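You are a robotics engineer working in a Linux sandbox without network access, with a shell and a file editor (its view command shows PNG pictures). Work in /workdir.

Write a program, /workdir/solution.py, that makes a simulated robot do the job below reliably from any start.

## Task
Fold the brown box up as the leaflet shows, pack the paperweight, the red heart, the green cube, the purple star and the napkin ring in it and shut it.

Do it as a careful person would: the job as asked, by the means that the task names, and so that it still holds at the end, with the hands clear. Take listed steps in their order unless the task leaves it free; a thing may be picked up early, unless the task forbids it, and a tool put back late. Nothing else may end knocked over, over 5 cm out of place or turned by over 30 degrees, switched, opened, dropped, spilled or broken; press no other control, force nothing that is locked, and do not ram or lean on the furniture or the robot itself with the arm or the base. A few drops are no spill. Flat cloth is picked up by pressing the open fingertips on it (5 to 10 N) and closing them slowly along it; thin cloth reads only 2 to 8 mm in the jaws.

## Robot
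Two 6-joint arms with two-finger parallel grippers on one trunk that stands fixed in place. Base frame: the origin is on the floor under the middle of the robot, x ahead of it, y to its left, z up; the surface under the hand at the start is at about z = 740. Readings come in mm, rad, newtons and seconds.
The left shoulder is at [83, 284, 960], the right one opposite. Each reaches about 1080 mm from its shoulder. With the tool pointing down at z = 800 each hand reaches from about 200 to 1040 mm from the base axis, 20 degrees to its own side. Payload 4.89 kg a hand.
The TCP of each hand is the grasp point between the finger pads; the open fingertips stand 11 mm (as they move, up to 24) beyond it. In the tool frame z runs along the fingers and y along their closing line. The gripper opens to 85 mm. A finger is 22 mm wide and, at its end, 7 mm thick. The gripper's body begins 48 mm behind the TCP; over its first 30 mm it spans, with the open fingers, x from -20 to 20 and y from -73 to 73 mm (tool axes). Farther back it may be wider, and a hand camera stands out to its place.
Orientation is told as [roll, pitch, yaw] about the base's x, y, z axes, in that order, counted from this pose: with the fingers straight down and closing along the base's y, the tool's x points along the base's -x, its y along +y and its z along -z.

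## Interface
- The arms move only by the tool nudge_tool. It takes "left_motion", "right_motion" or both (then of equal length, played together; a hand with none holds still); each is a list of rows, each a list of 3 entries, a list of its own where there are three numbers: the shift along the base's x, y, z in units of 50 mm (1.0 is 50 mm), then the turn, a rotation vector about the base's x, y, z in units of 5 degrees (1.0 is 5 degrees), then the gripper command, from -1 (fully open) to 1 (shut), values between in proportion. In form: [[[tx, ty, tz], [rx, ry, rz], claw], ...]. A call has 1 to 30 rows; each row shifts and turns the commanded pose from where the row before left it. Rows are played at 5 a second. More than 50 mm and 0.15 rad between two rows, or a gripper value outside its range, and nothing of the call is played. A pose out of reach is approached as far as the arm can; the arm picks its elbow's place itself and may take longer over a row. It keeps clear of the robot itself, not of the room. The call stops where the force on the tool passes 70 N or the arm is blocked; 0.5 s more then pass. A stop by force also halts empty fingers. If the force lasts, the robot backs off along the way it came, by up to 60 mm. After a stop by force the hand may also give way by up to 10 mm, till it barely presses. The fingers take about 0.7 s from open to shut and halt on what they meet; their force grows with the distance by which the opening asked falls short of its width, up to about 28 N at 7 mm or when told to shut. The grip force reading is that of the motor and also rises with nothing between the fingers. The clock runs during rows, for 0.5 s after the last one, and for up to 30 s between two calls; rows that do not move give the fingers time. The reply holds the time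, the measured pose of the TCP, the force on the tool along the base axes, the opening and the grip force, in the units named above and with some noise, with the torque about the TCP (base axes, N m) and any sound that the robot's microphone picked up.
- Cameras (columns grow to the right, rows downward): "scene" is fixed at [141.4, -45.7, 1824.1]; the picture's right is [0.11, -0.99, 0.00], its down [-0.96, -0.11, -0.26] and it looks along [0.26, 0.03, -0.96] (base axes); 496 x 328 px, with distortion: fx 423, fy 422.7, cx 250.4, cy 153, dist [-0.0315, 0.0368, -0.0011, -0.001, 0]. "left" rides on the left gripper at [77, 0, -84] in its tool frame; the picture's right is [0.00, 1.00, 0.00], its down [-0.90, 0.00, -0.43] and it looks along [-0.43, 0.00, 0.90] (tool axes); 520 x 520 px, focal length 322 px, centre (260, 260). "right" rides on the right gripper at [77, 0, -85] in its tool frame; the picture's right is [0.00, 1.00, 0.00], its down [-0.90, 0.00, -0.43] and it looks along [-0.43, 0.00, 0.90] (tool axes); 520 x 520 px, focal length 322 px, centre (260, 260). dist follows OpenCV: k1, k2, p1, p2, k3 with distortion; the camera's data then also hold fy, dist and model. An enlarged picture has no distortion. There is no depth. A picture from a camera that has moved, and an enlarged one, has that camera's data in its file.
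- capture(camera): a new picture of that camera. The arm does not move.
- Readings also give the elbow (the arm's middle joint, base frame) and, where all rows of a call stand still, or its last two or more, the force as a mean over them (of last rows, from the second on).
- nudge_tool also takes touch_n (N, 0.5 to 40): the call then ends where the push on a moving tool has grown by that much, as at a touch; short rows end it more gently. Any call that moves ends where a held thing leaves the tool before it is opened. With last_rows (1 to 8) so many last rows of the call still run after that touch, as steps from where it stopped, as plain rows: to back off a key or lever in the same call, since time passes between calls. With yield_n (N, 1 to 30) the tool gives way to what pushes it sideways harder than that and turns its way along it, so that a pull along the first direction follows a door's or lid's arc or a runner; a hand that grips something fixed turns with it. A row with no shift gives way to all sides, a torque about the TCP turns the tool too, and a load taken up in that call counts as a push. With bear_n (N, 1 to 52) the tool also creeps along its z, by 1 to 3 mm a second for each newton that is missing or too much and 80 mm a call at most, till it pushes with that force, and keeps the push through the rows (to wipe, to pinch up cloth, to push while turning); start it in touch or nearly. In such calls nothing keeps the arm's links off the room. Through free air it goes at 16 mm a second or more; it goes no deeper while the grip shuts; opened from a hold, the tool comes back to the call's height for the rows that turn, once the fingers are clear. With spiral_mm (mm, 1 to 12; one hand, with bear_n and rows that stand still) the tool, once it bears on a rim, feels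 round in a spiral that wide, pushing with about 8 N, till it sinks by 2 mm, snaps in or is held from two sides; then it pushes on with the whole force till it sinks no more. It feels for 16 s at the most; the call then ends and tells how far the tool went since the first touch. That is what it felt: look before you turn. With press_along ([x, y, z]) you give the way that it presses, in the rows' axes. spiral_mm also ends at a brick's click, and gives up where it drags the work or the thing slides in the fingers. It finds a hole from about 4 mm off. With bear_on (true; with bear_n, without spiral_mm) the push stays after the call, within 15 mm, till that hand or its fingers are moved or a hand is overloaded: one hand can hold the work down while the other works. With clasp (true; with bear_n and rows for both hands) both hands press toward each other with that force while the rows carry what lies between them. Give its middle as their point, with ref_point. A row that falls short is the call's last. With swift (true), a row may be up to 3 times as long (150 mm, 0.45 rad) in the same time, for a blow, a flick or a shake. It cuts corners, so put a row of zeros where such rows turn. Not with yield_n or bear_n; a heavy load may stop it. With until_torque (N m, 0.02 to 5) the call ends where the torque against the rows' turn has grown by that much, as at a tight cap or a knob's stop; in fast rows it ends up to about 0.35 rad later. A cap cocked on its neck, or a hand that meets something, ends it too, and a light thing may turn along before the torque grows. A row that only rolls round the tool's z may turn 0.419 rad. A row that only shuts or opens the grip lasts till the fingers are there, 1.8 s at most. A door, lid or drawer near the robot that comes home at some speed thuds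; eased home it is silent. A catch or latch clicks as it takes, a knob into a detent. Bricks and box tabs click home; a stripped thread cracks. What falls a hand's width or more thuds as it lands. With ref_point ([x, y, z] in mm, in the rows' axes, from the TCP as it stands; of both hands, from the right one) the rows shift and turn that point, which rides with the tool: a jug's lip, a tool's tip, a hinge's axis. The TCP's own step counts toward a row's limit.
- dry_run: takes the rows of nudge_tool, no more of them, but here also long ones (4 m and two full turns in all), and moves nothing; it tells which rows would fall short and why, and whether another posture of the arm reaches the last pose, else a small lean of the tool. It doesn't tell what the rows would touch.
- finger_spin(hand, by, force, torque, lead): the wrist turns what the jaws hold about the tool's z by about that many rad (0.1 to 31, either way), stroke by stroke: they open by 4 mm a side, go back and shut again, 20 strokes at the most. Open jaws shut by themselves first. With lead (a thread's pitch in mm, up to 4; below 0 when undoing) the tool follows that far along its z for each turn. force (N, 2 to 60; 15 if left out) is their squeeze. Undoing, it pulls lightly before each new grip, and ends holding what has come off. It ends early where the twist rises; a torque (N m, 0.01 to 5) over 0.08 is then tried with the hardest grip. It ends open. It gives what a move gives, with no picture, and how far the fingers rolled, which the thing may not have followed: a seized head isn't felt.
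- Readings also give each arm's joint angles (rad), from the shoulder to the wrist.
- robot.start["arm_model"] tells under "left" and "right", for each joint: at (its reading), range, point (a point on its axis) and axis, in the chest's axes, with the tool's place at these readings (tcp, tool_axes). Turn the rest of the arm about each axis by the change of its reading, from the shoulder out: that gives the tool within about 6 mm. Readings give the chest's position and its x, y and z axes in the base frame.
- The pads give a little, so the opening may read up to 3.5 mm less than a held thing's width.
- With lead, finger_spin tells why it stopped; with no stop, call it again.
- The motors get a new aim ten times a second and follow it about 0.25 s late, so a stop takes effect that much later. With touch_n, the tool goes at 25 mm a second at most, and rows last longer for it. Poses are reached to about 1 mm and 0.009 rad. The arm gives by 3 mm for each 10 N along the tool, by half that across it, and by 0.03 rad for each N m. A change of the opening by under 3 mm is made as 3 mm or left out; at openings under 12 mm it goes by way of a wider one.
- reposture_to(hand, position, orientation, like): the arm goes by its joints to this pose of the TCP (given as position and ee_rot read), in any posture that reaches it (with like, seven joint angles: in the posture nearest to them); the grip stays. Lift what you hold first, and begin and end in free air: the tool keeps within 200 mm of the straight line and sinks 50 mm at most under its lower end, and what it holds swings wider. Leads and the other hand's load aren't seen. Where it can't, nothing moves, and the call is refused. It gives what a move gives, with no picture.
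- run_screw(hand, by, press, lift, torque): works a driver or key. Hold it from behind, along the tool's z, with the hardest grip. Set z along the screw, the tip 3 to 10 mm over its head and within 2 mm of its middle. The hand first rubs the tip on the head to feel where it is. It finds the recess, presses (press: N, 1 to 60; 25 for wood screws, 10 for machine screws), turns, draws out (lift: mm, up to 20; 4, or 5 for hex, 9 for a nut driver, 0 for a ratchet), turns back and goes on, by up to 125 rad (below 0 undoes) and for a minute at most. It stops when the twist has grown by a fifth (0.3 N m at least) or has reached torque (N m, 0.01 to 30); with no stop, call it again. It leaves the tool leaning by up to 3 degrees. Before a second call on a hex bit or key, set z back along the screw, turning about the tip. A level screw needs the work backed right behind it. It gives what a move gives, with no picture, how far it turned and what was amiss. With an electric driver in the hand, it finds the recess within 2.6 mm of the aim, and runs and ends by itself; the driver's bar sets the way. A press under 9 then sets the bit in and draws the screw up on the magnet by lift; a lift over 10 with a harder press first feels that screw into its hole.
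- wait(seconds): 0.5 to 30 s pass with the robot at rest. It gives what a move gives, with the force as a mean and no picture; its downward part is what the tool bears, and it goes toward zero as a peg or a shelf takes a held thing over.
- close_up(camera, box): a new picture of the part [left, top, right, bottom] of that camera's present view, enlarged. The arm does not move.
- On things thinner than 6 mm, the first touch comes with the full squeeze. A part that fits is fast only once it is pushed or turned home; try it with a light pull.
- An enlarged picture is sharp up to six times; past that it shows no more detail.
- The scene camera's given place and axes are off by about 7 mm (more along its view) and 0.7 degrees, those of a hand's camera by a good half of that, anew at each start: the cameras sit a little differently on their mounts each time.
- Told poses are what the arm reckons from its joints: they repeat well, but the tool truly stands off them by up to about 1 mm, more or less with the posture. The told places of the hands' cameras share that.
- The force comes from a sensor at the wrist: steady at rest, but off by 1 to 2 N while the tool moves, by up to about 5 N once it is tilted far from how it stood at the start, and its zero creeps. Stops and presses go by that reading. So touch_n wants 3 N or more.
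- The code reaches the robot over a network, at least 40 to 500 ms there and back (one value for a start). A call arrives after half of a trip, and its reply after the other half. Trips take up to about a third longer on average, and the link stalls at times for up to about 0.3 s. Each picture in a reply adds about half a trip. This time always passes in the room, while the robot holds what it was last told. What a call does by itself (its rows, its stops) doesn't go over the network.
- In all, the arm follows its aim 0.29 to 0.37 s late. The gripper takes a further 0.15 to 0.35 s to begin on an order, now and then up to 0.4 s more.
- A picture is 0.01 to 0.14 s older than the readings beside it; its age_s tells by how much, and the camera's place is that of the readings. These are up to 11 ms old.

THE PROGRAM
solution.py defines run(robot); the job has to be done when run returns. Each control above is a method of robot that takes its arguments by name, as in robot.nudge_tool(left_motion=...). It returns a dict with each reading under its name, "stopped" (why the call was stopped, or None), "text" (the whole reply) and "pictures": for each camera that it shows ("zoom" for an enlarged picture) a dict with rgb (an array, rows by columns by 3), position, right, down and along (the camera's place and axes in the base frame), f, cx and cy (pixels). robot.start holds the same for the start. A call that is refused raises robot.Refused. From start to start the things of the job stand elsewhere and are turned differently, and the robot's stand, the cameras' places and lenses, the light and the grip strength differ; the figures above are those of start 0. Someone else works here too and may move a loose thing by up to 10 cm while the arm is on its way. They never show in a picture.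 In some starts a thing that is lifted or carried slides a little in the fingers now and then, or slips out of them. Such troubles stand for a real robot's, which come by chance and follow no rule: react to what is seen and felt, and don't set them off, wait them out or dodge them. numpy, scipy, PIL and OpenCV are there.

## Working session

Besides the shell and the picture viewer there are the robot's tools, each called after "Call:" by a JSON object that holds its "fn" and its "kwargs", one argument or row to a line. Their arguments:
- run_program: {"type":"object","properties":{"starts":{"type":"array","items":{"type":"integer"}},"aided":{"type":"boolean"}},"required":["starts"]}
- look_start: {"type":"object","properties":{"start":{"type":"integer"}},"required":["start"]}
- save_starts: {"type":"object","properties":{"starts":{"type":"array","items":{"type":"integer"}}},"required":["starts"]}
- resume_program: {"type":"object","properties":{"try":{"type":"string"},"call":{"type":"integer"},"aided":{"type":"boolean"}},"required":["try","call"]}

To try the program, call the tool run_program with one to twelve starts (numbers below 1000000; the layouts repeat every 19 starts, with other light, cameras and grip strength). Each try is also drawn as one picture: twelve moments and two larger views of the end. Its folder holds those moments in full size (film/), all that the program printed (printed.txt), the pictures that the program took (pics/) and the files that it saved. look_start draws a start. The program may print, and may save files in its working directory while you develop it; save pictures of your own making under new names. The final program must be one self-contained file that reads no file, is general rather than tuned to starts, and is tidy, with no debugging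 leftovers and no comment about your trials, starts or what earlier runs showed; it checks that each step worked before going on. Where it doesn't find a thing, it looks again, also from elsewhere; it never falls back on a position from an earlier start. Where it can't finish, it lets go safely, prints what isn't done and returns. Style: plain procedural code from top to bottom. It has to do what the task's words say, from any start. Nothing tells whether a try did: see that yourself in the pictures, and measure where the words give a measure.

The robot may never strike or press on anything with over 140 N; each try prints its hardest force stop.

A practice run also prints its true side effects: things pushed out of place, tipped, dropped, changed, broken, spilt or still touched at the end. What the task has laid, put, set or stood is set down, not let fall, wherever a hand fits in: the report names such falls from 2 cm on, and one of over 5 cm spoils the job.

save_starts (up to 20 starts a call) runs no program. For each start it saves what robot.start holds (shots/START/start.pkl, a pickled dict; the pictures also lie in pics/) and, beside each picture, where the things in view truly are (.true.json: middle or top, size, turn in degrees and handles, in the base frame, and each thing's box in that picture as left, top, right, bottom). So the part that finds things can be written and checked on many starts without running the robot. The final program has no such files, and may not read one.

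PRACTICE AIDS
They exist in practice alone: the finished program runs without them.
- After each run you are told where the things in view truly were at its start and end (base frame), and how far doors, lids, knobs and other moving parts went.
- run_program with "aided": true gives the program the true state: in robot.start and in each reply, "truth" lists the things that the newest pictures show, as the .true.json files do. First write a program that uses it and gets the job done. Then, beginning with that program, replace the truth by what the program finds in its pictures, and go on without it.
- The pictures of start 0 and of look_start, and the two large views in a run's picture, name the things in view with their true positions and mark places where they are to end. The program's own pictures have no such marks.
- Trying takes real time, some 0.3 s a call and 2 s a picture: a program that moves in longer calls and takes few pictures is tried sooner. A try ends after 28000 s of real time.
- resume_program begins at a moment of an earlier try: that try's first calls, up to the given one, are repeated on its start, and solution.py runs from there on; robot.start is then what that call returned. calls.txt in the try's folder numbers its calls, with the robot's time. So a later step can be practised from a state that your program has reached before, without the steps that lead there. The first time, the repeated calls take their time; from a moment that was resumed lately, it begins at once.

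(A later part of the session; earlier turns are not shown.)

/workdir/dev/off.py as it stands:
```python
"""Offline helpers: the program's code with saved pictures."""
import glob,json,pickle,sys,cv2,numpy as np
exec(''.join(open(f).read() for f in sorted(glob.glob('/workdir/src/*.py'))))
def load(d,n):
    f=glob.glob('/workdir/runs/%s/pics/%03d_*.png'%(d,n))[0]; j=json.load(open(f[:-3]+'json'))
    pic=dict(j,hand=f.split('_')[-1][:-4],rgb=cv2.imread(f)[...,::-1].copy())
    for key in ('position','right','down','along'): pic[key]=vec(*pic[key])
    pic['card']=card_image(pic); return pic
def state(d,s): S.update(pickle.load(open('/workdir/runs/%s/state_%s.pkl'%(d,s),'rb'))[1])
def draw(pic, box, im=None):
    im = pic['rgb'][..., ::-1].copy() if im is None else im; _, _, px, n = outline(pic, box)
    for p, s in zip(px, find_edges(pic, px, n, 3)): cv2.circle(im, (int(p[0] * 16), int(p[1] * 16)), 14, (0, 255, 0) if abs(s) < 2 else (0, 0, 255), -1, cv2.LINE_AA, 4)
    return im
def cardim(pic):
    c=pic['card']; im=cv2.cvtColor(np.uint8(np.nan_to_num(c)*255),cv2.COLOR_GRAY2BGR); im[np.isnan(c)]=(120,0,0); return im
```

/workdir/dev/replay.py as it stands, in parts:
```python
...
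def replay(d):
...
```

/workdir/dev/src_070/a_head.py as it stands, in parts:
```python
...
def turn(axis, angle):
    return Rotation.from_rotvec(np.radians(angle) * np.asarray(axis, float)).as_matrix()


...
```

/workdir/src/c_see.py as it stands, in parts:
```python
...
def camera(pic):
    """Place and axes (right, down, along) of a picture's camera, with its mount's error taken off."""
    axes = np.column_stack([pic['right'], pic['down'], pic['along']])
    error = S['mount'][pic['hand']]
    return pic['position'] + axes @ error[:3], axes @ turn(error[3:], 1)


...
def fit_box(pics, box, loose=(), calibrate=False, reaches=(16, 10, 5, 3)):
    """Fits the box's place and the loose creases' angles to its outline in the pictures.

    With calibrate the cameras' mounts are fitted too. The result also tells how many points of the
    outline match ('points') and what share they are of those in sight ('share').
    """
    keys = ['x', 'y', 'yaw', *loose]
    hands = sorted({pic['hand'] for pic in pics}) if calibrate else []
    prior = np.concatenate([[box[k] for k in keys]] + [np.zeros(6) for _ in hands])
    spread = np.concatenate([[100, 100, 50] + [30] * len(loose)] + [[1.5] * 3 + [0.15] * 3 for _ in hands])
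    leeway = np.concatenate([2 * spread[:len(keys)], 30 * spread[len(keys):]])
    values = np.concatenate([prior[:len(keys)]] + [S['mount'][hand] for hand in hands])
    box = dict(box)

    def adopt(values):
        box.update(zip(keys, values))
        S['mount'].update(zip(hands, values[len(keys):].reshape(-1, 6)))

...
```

```bash
cd /workdir && cat dev/replay.py dev/cmp.py dev/build.py; cat /tmp/v5.py
```

```text
"""replay.py variant: the box looks of earlier whole tries, fitted again offline."""
import os; os.environ['OMP_NUM_THREADS']='1'; os.environ['OPENBLAS_NUM_THREADS']='1'
exec(open('/workdir/dev/off.py').read()); cv2.setNumThreads(1)
variant=sys.argv[1]
if os.path.exists('/workdir/dev/var_%s.py'%variant): exec(open('/workdir/dev/var_%s.py'%variant).read())
def replay(d):
    fs=[f for f in sorted(glob.glob('/workdir/runs/%s/pics/*.png'%d)) if ('left' in f[-10:] or 'right' in f[-10:]) and '/000_' not in f]
    ns=[int(f.split('/')[-1][:3]) for f in fs]; hands=''.join(f.split('_')[-1][0] for f in fs)
    if not hands.startswith('lrlllrrr'+'r'*8+'l'*5+'r'*8): return None
    S.update(tones={},mount={h:np.zeros(6) for h in ARM_FOOT},box=dict.fromkeys([*PANELS,'x','y','yaw'],0.0))
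    pics=[load(d,n) for n in ns[:8]]; out=[]
    b=fit_box(pics[:2],search_box(pics[:2],dict(S['box'],x=480,y=-100),400,range(-60,61,3)),calibrate=True); out.append(b)
    b=fit_box(pics,b,calibrate=True); S['box']=b
    out.append(min((fit_box([p],b,reaches=()) for p in pics[2:]),key=lambda b:b['share']))
    for hand in ARM_FOOT: S['tones'][hand]=np.median([tones_of(p) for p in pics[2:] if p['hand']==hand],axis=0)
    a,c=SIDE[handy_side()],SIDE[-handy_side()]; both=['far side','near side']
    st=[({},[]),({a+' side':86,a+' front ear':-10,a+' back ear':-10},[a+' side']),({},[a+' side']),(WORK_PLACE,[a+' side']),({},[]),
        ({c+' side':86,c+' front ear':-10,c+' back ear':-10},[c+' side']),({'far back ear':95,'near back ear':95},both),({},[]),({},[]),
        ({'far front ear':95,'near front ear':95},both),({},[]),(dict(front=48,top=8,inner=2),['front']),({'front':90,'top':88,'inner':92,'far side':89,'near side':89},['front']),
        ({'front':90},[]),({'floor':45},['floor']),({},['floor']),({'far wing':89},['far wing']),({'near wing':89},['near wing']),({'flap':59},['flap']),({},['floor']),({'floor':0,'back':25},['back','lid'])]
    for n,(up,loose) in zip(ns[8:],st):
        p=load(d,n); S['box']={**S['box'],**up}; b=fit_box([p],S['box'],loose)
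        if b['share']<0.6:
            b=max(b,fit_box([p],search_box([p],S['box'],120,S['box']['yaw']+np.arange(-12,13,3)),loose),key=lambda b:b['points'])
        out.append(dict(b,loose=loose)); S['box']=b
    if hands.endswith('llr'):
        b=fit_box([load(d,ns[-3])],S['box'],['back','lid']); out.append(dict(b,loose=['back','lid']))
        b=fit_lid([load(d,n) for n in ns[-2:]],b); out.append(dict(b,loose=['back','lid']))
    return out
res={}
for d in sorted(x.split('/')[-1] for x in glob.glob('/workdir/runs/*')):
    if d[:3] in sys.argv[2].split(','):
        r=replay(d)
        if r: res[d]=r; pickle.dump(res,open('/workdir/dev/res_%s.pkl'%variant,'wb'))
import pickle,sys,numpy as np
A,B=(pickle.load(open('/workdir/dev/res_%s.pkl'%v,'rb')) for v in sys.argv[1:3])
ks=[k for k in A if k in B]; print(len(ks))
names='two survey hold side1 draw1 draw2 hold side2 bears draw holdR fears front0 front1 locked draw floor holdL fwing nwing flap floor down shut0 lid'.split()
for i,n in enumerate(names):
    kk=[k for k in ks if len(A[k])>i]
    a=[A[k][i] for k in kk]; b=[B[k][i] for k in kk]
    f=lambda r,key:np.array([x[key] for x in r],float)
    s='%-7s share %.2f/%.2f -> %.2f/%.2f  pts %3d/%3d -> %3d/%3d '%(n,f(a,'share').min(),np.median(f(a,'share')),f(b,'share').min(),np.median(f(b,'share')),f(a,'points').min(),np.median(f(a,'points')),f(b,'points').min(),np.median(f(b,'points')))
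    for key in ['x','y','yaw']+[l for l in a[0].get('loose',[]) if all(l in x.get('loose',[]) for x in a)]:
        d=f(b,key)-f(a,key); s+=' %s %.1f(%.1f..%.1f)'%(key[:6],np.median(d),d.min(),d.max())
    print(s)
"""build.py steps(comma list or a:b) [try:state] [x=extra.py] [only=a,b] [looks=0] [stops=0]"""
import sys,glob,pickle,re
src=''.join(open(f).read() for f in sorted(glob.glob('/workdir/src/*.py')))
cfg=dict(call=0,state=None,only=[],looks=1,stops=1); extra=''
steps=re.findall(r"^    \((\w+), '.*'\),$",src[src.index('STEPS = ['):],re.M)
if sys.argv[1]=='final':
    open('/workdir/solution.py','w').write(src); compile(src,'s','exec'); sys.exit()
a=sys.argv[1]
if ':' in a:
    i,j=a.split(':'); cfg['steps']=steps[steps.index(i) if i else 0:steps.index(j)+1 if j else None]
else: cfg['steps']=a.split(',')
for a in sys.argv[2:]:
    if a.startswith('x='): extra=open('/workdir/dev/'+a[2:]).read()
    elif a.startswith('only='): cfg['only']=a[5:].split(',')
    elif '=' in a: k,v=a.split('='); cfg[k]=int(v)
    else:
        t,s=a.split(':'); d=glob.glob(f'/workdir/runs/{t}*')[0]; n,st=pickle.load(open(f'{d}/state_{s}.pkl','rb'))
        cfg['call']=n; cfg['state']=pickle.dumps(st); print('resume',d.split('/')[-1],'call',n)
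open('/workdir/solution.py','w').write(src+'\nCFG = '+repr(cfg)+'\n'+open('/workdir/dev/dbg.py').read()+'\n'+extra)
compile(open('/workdir/solution.py').read(),'s','exec')
import os; os.environ['OMP_NUM_THREADS']='1'; os.environ['OPENBLAS_NUM_THREADS']='1'
import sys; sys.path.insert(0,'/workdir/dev')
from layouts import truth
src=open('/workdir/dev/off.py').read()
var=sys.argv[1]; N=6
code=''.join(open(f).read() for f in sorted(__import__('glob').glob('/workdir/src/*.py')))
if 'o' in var:
    N=8
    code=code.replace("return pic['position'] + axes @ error[:3], axes @ turn(error[3:], 1)","return pic['position'] + axes @ error[:3] + (*error[6:], 0), axes @ turn(error[3:6], 1)")
    code=code.replace("np.zeros(6)","np.zeros(8)").replace("[1.5] * 3 + [0.15] * 3","[1.5] * 3 + [0.15] * 3 + [0.5] * 2").replace("reshape(-1, 6)","reshape(-1, 8)")
if 'p' in var:
    code=code.replace("errors = [(values - prior) / spread]","errors = [(values - prior) / spread / 4] * PN").replace("STILL = (","PN = 16*%s\nSTILL = ("%sys.argv[2])
src=src.replace("exec(''.join(open(f).read() for f in sorted(glob.glob('/workdir/src/*.py'))))","exec(code)")
exec(src); cv2.setNumThreads(1)
def tpose(i):
    T=truth(i); P=[];Q=[]
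    for n,uv in (('brown box',(0,0)),('brown box lid',(0,-231.2)),('brown box lid flap',(0,-339.6)),('brown box inner wall',(0,179)),('brown box front wall',(0,118.1)),('brown box back wall',(0,-118.1)),('brown box left side',(113,0)),('brown box right side',(-113,0))):
        if n in T: P.append(uv); Q.append(T[n]['centre'][:2])
    P=np.array(P,float);Q=np.array(Q,float)
    r=least_squares(lambda v:(P@turn(UP,v[2])[:2,:2].T+v[:2]-Q).ravel(),[*Q[0],T['brown box']['yaw']%360-180]).x
    return r
rows=[]
for d in sorted(x.split('/')[-1] for x in glob.glob('/workdir/runs/*')):
    if d[:3] not in '056,060,061,062,063,070,080'.split(','): continue
    fs=[f for f in sorted(glob.glob('/workdir/runs/%s/pics/*.png'%d)) if ('left' in f[-10:] or 'right' in f[-10:]) and '/000_' not in f]
    ns=[int(f.split('/')[-1][:3]) for f in fs]
    S.update(tones={},mount={h:np.zeros(N) for h in ARM_FOOT},box=dict.fromkeys([*PANELS,'x','y','yaw'],0.0))
    pics=[load(d,n) for n in ns[:9]]; t=tpose(int(d.split('start')[1])%19)
    b=fit_box(pics[:2],dict(S['box'],x=t[0]+2,y=t[1]-2,yaw=t[2]+1),calibrate=True)
    b=fit_box(pics[:8],b,calibrate=True)
    e=lambda c:[c['x']-t[0],c['y']-t[1],c['yaw']-t[2]]
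    rows.append(e(b)+e(fit_box([pics[3]],b))+e(fit_box([pics[8]],b))+[min(fit_box([p],b,reaches=())['share'] for p in pics[2:8]),*S['mount']['left'][5:6],*S['mount']['right'][5:6]])
R=np.array(rows); np.set_printoptions(precision=2,suppress=True,linewidth=150)
print(sys.argv[1:],len(R)); print(' mean',R.mean(0)); print(' std ',R.std(0)); print(' min ',R.min(0)); print(' max ',R.max(0))
```

```bash
cd /workdir && nproc && (python3 /tmp/v5.py x > /tmp/o_x.txt & python3 /tmp/v5.py o > /tmp/o_o.txt & python3 /tmp/v5.py op 4 > /tmp/o_op4.txt & python3 /tmp/v5.py op 2 > /tmp/o_op2.txt & wait); cat /tmp/o_*.txt
```

```text
2
['o'] 57
 mean [-0.22 -0.16  0.05 -0.22 -0.16  0.05 -0.15 -0.36  0.01  0.92 -0.01 -0.05]
 std  [0.81 0.87 0.13 0.81 0.87 0.13 0.86 0.94 0.14 0.07 0.25 0.29]
 min  [-2.42 -2.79 -0.28 -2.39 -2.62 -0.32 -2.5  -3.17 -0.31  0.62 -0.52 -0.69]
 max  [1.31 1.42 0.28 1.27 1.6  0.28 1.54 1.32 0.27 0.98 0.47 0.69]
['op', '2'] 57
 mean [-0.14 -0.12  0.03 -0.15 -0.13  0.04 -0.05 -0.34 -0.02  0.92  0.01 -0.03]
 std  [0.63 0.77 0.13 0.64 0.83 0.12 0.66 0.81 0.15 0.07 0.2  0.24]
 min  [-1.42 -1.86 -0.32 -1.52 -1.79 -0.35 -1.5  -2.04 -0.38  0.62 -0.43 -0.6 ]
 max  [1.18 1.97 0.28 1.16 2.01 0.26 1.18 1.87 0.28 0.99 0.44 0.59]
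['op', '4'] 57
 mean [-0.13 -0.12  0.02 -0.14 -0.14  0.03 -0.03 -0.35 -0.03  0.91  0.02 -0.02]
 std  [0.62 0.77 0.15 0.65 0.88 0.14 0.66 0.8  0.17 0.07 0.17 0.2 ]
 min  [-1.43 -1.86 -0.35 -1.59 -1.86 -0.37 -1.63 -1.87 -0.43  0.62 -0.35 -0.41]
 max  [1.13 2.   0.3  1.1  2.12 0.26 1.2  1.77 0.29 0.99 0.42 0.49]
['x'] 57
 mean [-0.09 -0.02  0.02 -0.12 -0.04  0.03 -0.01 -0.25 -0.03  0.91  0.02 -0.01]
 std  [0.68 0.79 0.31 0.74 1.08 0.29 0.74 0.86 0.31 0.08 0.34 0.45]
 min  [-1.43 -1.91 -1.18 -1.96 -2.41 -1.22 -1.61 -1.83 -1.16  0.62 -0.71 -0.96]
 max  [1.65 2.15 0.83 1.83 2.72 0.81 2.19 1.96 0.76 0.99 1.38 1.58]
```

```bash
cd /workdir && cp -r src dev/src_080 && python3 - <<'E'
import re
p='src/c_see.py'; s=open(p).read()
s=s.replace('''    """Place and axes (right, down, along) of a picture's camera, with its mount's error taken off."""
''','''    """Place and axes (right, down, along) of a picture's camera, with the errors of its mount taken off.

    These are a shift and a turn in the camera's own axes, and a level shift of the whole arm.
    """
''')
s=s.replace("return pic['position'] + axes @ error[:3], axes @ turn(error[3:], 1)","return pic['position'] + axes @ error[:3] + (*error[6:], 0), axes @ turn(error[3:6], 1)")
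s=s.replace("[np.zeros(6) for _ in hands]","[np.zeros(8) for _ in hands]")
s=s.replace("[[1.5] * 3 + [0.15] * 3 for _ in hands]","[[1.5] * 3 + [0.15] * 3 + [0.5] * 2] * len(hands)")
s=s.replace("reshape(-1, 6)","reshape(-1, 8)")
s=s.replace("        errors = [(values - prior) / spread]\n","        errors = [(values - prior) / spread / 4] * 32       # in small parts, which the robust loss doesn't discount\n")
open(p,'w').write(s)
p='src/z_run.py'; s=open(p).read(); s=s.replace('np.zeros(6)','np.zeros(8)'); open(p,'w').write(s)
p='dev/replay.py'; s=open(p).read(); s=s.replace('np.zeros(6)','np.zeros(8)'); open(p,'w').write(s)
E
grep -n "zeros(6)" -r src dev/*.py | grep -v final_ | head; awk 'length>120' src/*.py; ls dev/var_new.py && cat dev/var_new.py; cp dev/res_new.pkl dev/res_prev.pkl; time python3 dev/replay.py cal 056,060,061,062,063,069,070,080
```

```text
dev/vt.py:3:S['tones']={}; S['mount']={'left':np.zeros(6),'right':np.zeros(6)}
dev/var_new.py
real	8m2.073s
user	7m55.917s
sys	0m2.395s
```

```bash
cd /workdir && python3 dev/cmp.py prev cal
```

```text
59
two     share 0.90/1.00 -> 0.91/1.00  pts 177/208 -> 171/209  x -1.0(-8.8..3.3) y -1.6(-8.0..7.4) yaw -0.0(-0.5..0.4)
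survey  share 0.62/0.93 -> 0.62/0.94  pts  97/171 ->  99/168  x -0.0(-0.6..0.4) y -0.1(-0.5..0.1) yaw 0.0(-0.7..1.4)
hold    share 0.65/0.98 -> 0.65/0.97  pts 116/195 -> 116/195  x 0.0(-1.0..0.7) y -0.0(-2.2..0.6) yaw 0.0(-0.6..1.3)
side1   share 0.62/0.90 -> 0.61/0.90  pts 106/176 -> 105/176  x -0.0(-1.0..0.7) y -0.0(-2.1..0.6) yaw 0.0(-0.6..1.3)
draw1   share 0.67/0.94 -> 0.69/0.94  pts 143/207 -> 145/207  x -0.0(-1.0..0.7) y -0.0(-2.0..0.6) yaw 0.0(-0.6..1.3)
draw2   share 0.85/0.96 -> 0.86/0.97  pts 177/214 -> 176/215  x -0.0(-1.8..0.9) y -0.0(-1.9..0.4) yaw 0.0(-0.6..1.3)
hold    share 0.81/0.96 -> 0.82/0.95  pts 151/190 -> 151/189  x -0.0(-1.8..0.9) y -0.0(-1.9..0.5) yaw 0.0(-0.6..1.3)
side2   share 0.80/0.89 -> 0.81/0.89  pts 151/174 -> 154/174  x -0.0(-1.8..0.9) y -0.0(-1.6..0.5) yaw 0.0(-0.6..1.3)
bears   share 0.87/0.95 -> 0.88/0.94  pts 167/188 -> 167/188  x 0.0(-1.7..0.9) y -0.0(-1.7..0.6) yaw 0.0(-0.6..1.3) far si 0.0(-0.6..0.5) near s 0.0(-0.3..0.6)
draw    share 0.92/0.96 -> 0.91/0.97  pts 196/214 -> 193/215  x 0.0(-1.7..0.9) y -0.0(-1.6..0.5) yaw 0.0(-0.6..1.3)
holdR   share 0.75/0.86 -> 0.78/0.86  pts 104/131 -> 104/132  x -0.0(-0.5..0.4) y -0.2(-1.1..0.8) yaw -0.0(-0.7..1.3)
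fears   share 0.85/0.92 -> 0.85/0.92  pts 112/137 -> 112/136  x -0.0(-0.4..0.5) y -0.0(-1.1..1.0) yaw 0.0(-0.7..1.3) far si -0.0(-0.4..0.3) near s 0.0(-0.3..0.3)
front0  share 0.84/0.91 -> 0.84/0.91  pts 113/139 -> 114/140  x -0.0(-0.3..0.5) y -0.1(-1.0..0.9) yaw 0.0(-0.7..1.3)
front1  share 0.72/0.81 -> 0.73/0.81  pts 106/131 -> 106/131  x -0.0(-0.4..0.5) y -0.2(-1.1..0.9) yaw 0.0(-0.7..1.3) front -0.0(-0.6..0.9)
locked  share 0.90/0.97 -> 0.90/0.96  pts 142/167 -> 141/167  x -0.0(-0.5..0.5) y -0.2(-1.1..0.9) yaw 0.0(-0.7..1.3) front -0.0(-0.5..0.5)
draw    share 0.91/0.97 -> 0.89/0.97  pts 203/219 -> 204/219  x 0.0(-1.1..0.7) y 0.0(-2.9..1.1) yaw -0.0(-0.6..1.2)
floor   share 0.93/0.98 -> 0.92/0.98  pts 210/241 -> 211/241  x 0.1(-1.9..1.0) y 0.0(-2.6..0.7) yaw -0.0(-0.6..1.0) floor -0.1(-0.7..0.7)
holdL   share 0.79/1.01 -> 0.78/1.02  pts 100/110 ->  99/110  x 0.0(-5.5..3.1) y 0.1(-3.3..1.2) yaw 0.0(-0.7..1.3) floor -0.0(-1.3..0.9)
fwing   share 0.79/1.04 -> 0.95/1.04  pts  79/106 ->  80/105  x 0.1(-5.0..2.0) y 0.1(-3.3..1.3) yaw 0.0(-0.6..1.1) far wi -0.0(-0.7..0.3)
nwing   share 0.79/1.01 -> 0.79/1.01  pts  76/114 ->  75/115  x 0.2(-5.1..2.3) y 0.1(-3.3..1.2) yaw -0.0(-0.6..1.2) near w 0.0(-0.2..9.1)
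flap    share 0.75/1.03 -> 0.73/1.03  pts  79/113 ->  80/112  x 0.1(-5.3..2.3) y 0.1(-3.6..1.2) yaw 0.0(-0.6..1.2) flap 0.1(-0.5..1.8)
floor   share 0.75/0.99 -> 0.73/0.99  pts  54/229 ->  55/229  x 0.1(-2.0..1.1) y 0.1(-2.8..0.9) yaw -0.0(-0.6..1.1) floor -0.0(-0.5..0.8)
down    share 0.68/0.96 -> 0.60/0.96  pts  67/165 ->  61/165  x -0.0(-3.3..0.7) y 0.0(-3.1..1.2) yaw -0.0(-0.7..1.3) back 0.0(-1.1..11.1) lid 0.1(-12.0..1.8)
shut0   share 0.86/0.95 -> 0.89/0.95  pts 132/168 -> 130/167  x -0.0(-1.3..1.0) y -0.1(-1.4..0.9) yaw -0.0(-0.7..1.3) back 0.0(-0.9..1.0) lid -0.0(-1.4..1.4)
lid     share 0.79/0.92 -> 0.81/0.93  pts 275/350 -> 284/354  x 0.0(-2.2..0.6) y 0.0(-1.1..1.2) yaw -0.0(-0.7..1.4) back 0.0(0.0..0.0) lid 0.0(-3.0..0.0)
```

```bash
cd /workdir && python3 - <<'E'
import pickle,numpy as np
A,B=(pickle.load(open('dev/res_%s.pkl'%v,'rb')) for v in ('prev','cal'))
names='two survey hold side1 draw1 draw2 hold side2 bears draw holdR fears front0 front1 locked draw floor holdL fwing nwing flap floor down shut0 lid'.split()
for k in A:
    for i,n in enumerate(names):
        if i<1 or i>=len(A[k]): continue
        a,b=A[k][i],B[k][i]
        keys=['x','y']+a.get('loose',[])
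        d={q:b[q]-a[q] for q in keys}
        if max(abs(v) for v in d.values())>2.6 or b['points']<70:
            print(k,n,' '.join('%s %.1f->%.1f'%(q,a[q],b[q]) for q in keys+['yaw','points','share']))
E
```

```text
056_start19 lid x 450.6->450.5 y -257.4->-257.4 back 88.0->88.0 lid 92.0->89.0 yaw 0.0->0.2 points 338.0->367.0 share 0.9->0.9
062_start52 holdL x 452.4->447.0 y -264.0->-264.3 floor 34.8->34.6 yaw -3.1->-1.8 points 109.0->111.0 share 1.0->1.0
062_start52 fwing x 453.5->448.5 y -265.1->-265.6 far wing 91.3->90.7 yaw -3.7->-2.6 points 101.0->100.0 share 1.0->1.0
062_start52 nwing x 454.5->449.4 y -265.8->-266.1 near wing 90.8->90.9 yaw -3.1->-1.9 points 110.0->113.0 share 1.0->1.0
062_start52 flap x 454.6->449.2 y -265.4->-265.7 flap 61.5->62.0 yaw -3.0->-1.8 points 111.0->110.0 share 1.0->1.0
063_start1111 draw x 450.8->450.9 y -260.5->-263.4 yaw 3.2->3.1 points 203.0->204.0 share 0.9->0.9
063_start1111 floor x 451.8->451.7 y -262.7->-265.4 floor 33.6->34.3 yaw 3.2->3.2 points 220.0->225.0 share 1.0->1.0
063_start1111 holdL x 453.3->452.6 y -263.0->-266.3 floor 34.6->33.5 yaw 3.1->3.2 points 108.0->104.0 share 0.8->1.0
063_start1111 fwing x 455.9->455.1 y -264.4->-267.7 far wing 91.8->91.4 yaw 2.3->2.4 points 98.0->98.0 share 0.8->1.0
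063_start1111 nwing x 455.7->455.3 y -264.9->-268.2 near wing 90.6->90.7 yaw 3.1->3.1 points 93.0->97.0 share 0.8->1.0
063_start1111 flap x 455.7->455.0 y -265.4->-269.0 flap 63.8->63.6 yaw 3.1->3.2 points 91.0->93.0 share 0.8->0.9
063_start1111 floor x 453.8->453.6 y -263.4->-266.2 floor 32.7->33.4 yaw 3.3->3.2 points 195.0->195.0 share 1.0->1.0
063_start1111 down x 452.7->452.5 y -260.3->-263.4 back 32.7->31.9 lid -0.6->0.0 yaw 3.7->3.6 points 149.0->151.0 share 0.9->0.8
063_start909 holdL x 451.2->454.3 y -265.2->-264.5 floor 33.8->34.6 yaw 4.4->3.7 points 105.0->106.0 share 1.0->0.9
070_start1902 holdL x 457.1->453.4 y -261.2->-262.1 floor 32.5->32.3 yaw 0.4->1.3 points 111.0->115.0 share 1.0->1.1
070_start1902 fwing x 458.2->454.9 y -262.1->-263.0 far wing 91.3->91.0 yaw -0.2->0.6 points 109.0->112.0 share 1.0->1.1
070_start1902 nwing x 458.5->455.2 y -263.0->-263.9 near wing 89.8->89.8 yaw 0.5->1.3 points 123.0->123.0 share 1.1->1.1
070_start1902 flap x 458.6->455.2 y -262.4->-263.3 flap 60.2->60.4 yaw 0.5->1.3 points 118.0->119.0 share 1.1->1.1
070_start1908 lid x 453.8->454.1 y -257.9->-258.2 back 88.0->88.0 lid 92.0->89.0 yaw 1.8->1.5 points 393.0->440.0 share 1.0->1.0
080_start1913 nwing x 450.0->449.3 y -266.6->-266.5 near wing 29.0->38.1 yaw 0.6->1.0 points 102.0->87.0 share 0.9->0.8
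080_start1913 floor x 450.4->449.9 y -268.4->-267.9 floor 38.8->38.3 yaw 0.6->0.7 points 54.0->55.0 share 0.8->0.8
080_start1913 down x 450.1->446.9 y -266.9->-266.2 back 2.4->13.5 lid -1.3->-13.3 yaw 0.5->0.8 points 67.0->61.0 share 0.7->0.6
```

```bash
cd /workdir && cat runs/080_start1913/printed.txt | tail -20; ls runs/080_start1913/pics | grep png | tail -8; tail -30 runs/080_start1913/calls.txt | cut -c1-200; cat dev/pp.py
```

```text
== survey #0 
== fold_sides #17 x=549 y=-73 yaw=26 
   near 83 L (-0.7 -0.1 6.3) w 32 f 40
  look 5 r 447.3 -261.4 1.3 q 0.64/121 | 
  look 6 r 445.9 -261.9 0.5 far side=85 q 0.64/125 | 
   far  85 L (1.8 0.4 6.3) w 32 f 40
== fold_ears #80 x=446 y=-262 yaw=0 far side=85 near side=82 
  look 7 r 446.3 -262.2 0.5 far side=80 near side=78 q 0.65/131 | 
  look 8 r 446.2 -261.3 0.4 q 0.66/151 | 
== raise_front_wall #116 
== roll_inner_wall #134 front=48 
== lock_inner_wall #148 
== fold_back_wall #168 
== fold_wings_and_f #181 floor=35 
line 488, in look_at_box < line 1247, in look_at_box < line 803, in look < line 562, in fold_flat_panel < line 1307, in fold_flat_panel < line 809, in fold_wings_and_flap < line 1290, in run <run_path>.Failed: the box was not recognised
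#232 {'left': ('(5.2 -168.7 2.3)', '(-2.0 2.8 39.0)'), 'right': ('(20.4 -259.6 380.5)', '(0.7 -0.6 -0.3)')}
249_right.png
251_right.png
253_right.png
271_right.png
273_right.png
275_right.png
276_scene.png
277_zoom.png
205 546.0 s nudge_tool
206 550.1 s nudge_tool
207 550.5 s capture
208 553.1 s nudge_tool
209 553.3 s capture
210 555.9 s nudge_tool
211 556.2 s capture
212 560.8 s nudge_tool
213 562.6 s nudge_tool
214 564.0 s nudge_tool
215 566.1 s nudge_tool
216 567.9 s nudge_tool
217 570.8 s nudge_tool
218 572.0 s nudge_tool
219 573.3 s nudge_tool
220 575.4 s nudge_tool
221 577.2 s nudge_tool
222 580.2 s nudge_tool
223 582.8 s nudge_tool
224 588.6 s wait
225 590.5 s nudge_tool
226 592.3 s nudge_tool
227 596.6 s nudge_tool
228 596.9 s capture
229 599.4 s nudge_tool
230 599.7 s capture
231 602.2 s nudge_tool
232 602.4 s capture
233 603.0 s capture
234 603.4 s close_up
"""pp.py RUNDIR n n n ...: sheet of the program's own pictures."""
import sys,glob,cv2,numpy as np
ims=[]
d=None
for a in sys.argv[1:]:
    if 'start' in a: d=a; continue
    f=glob.glob('/workdir/runs/%s/pics/%03d_*.png'%(d,int(a)))[0]
    im=cv2.resize(cv2.imread(f),(260,260),interpolation=cv2.INTER_AREA)
    cv2.putText(im,d.split('start')[1]+':'+a,(4,18),0,0.55,(0,255,255),2); ims.append(im)
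while len(ims)%6: ims.append(ims[0]*0)
cv2.imwrite('/workdir/view/s.png',np.vstack([np.hstack(ims[i:i+6]) for i in range(0,len(ims),6)]))
```

```bash
cd /workdir && python3 dev/build.py final && cp solution.py dev/final_081.py && cp -r src dev/src_081 && python3 -m pyflakes solution.py 2>&1 | head; awk 'length>120' solution.py; wc -l solution.py
```

```text
python3.13: No module named pyflakes
1203 solution.py
```

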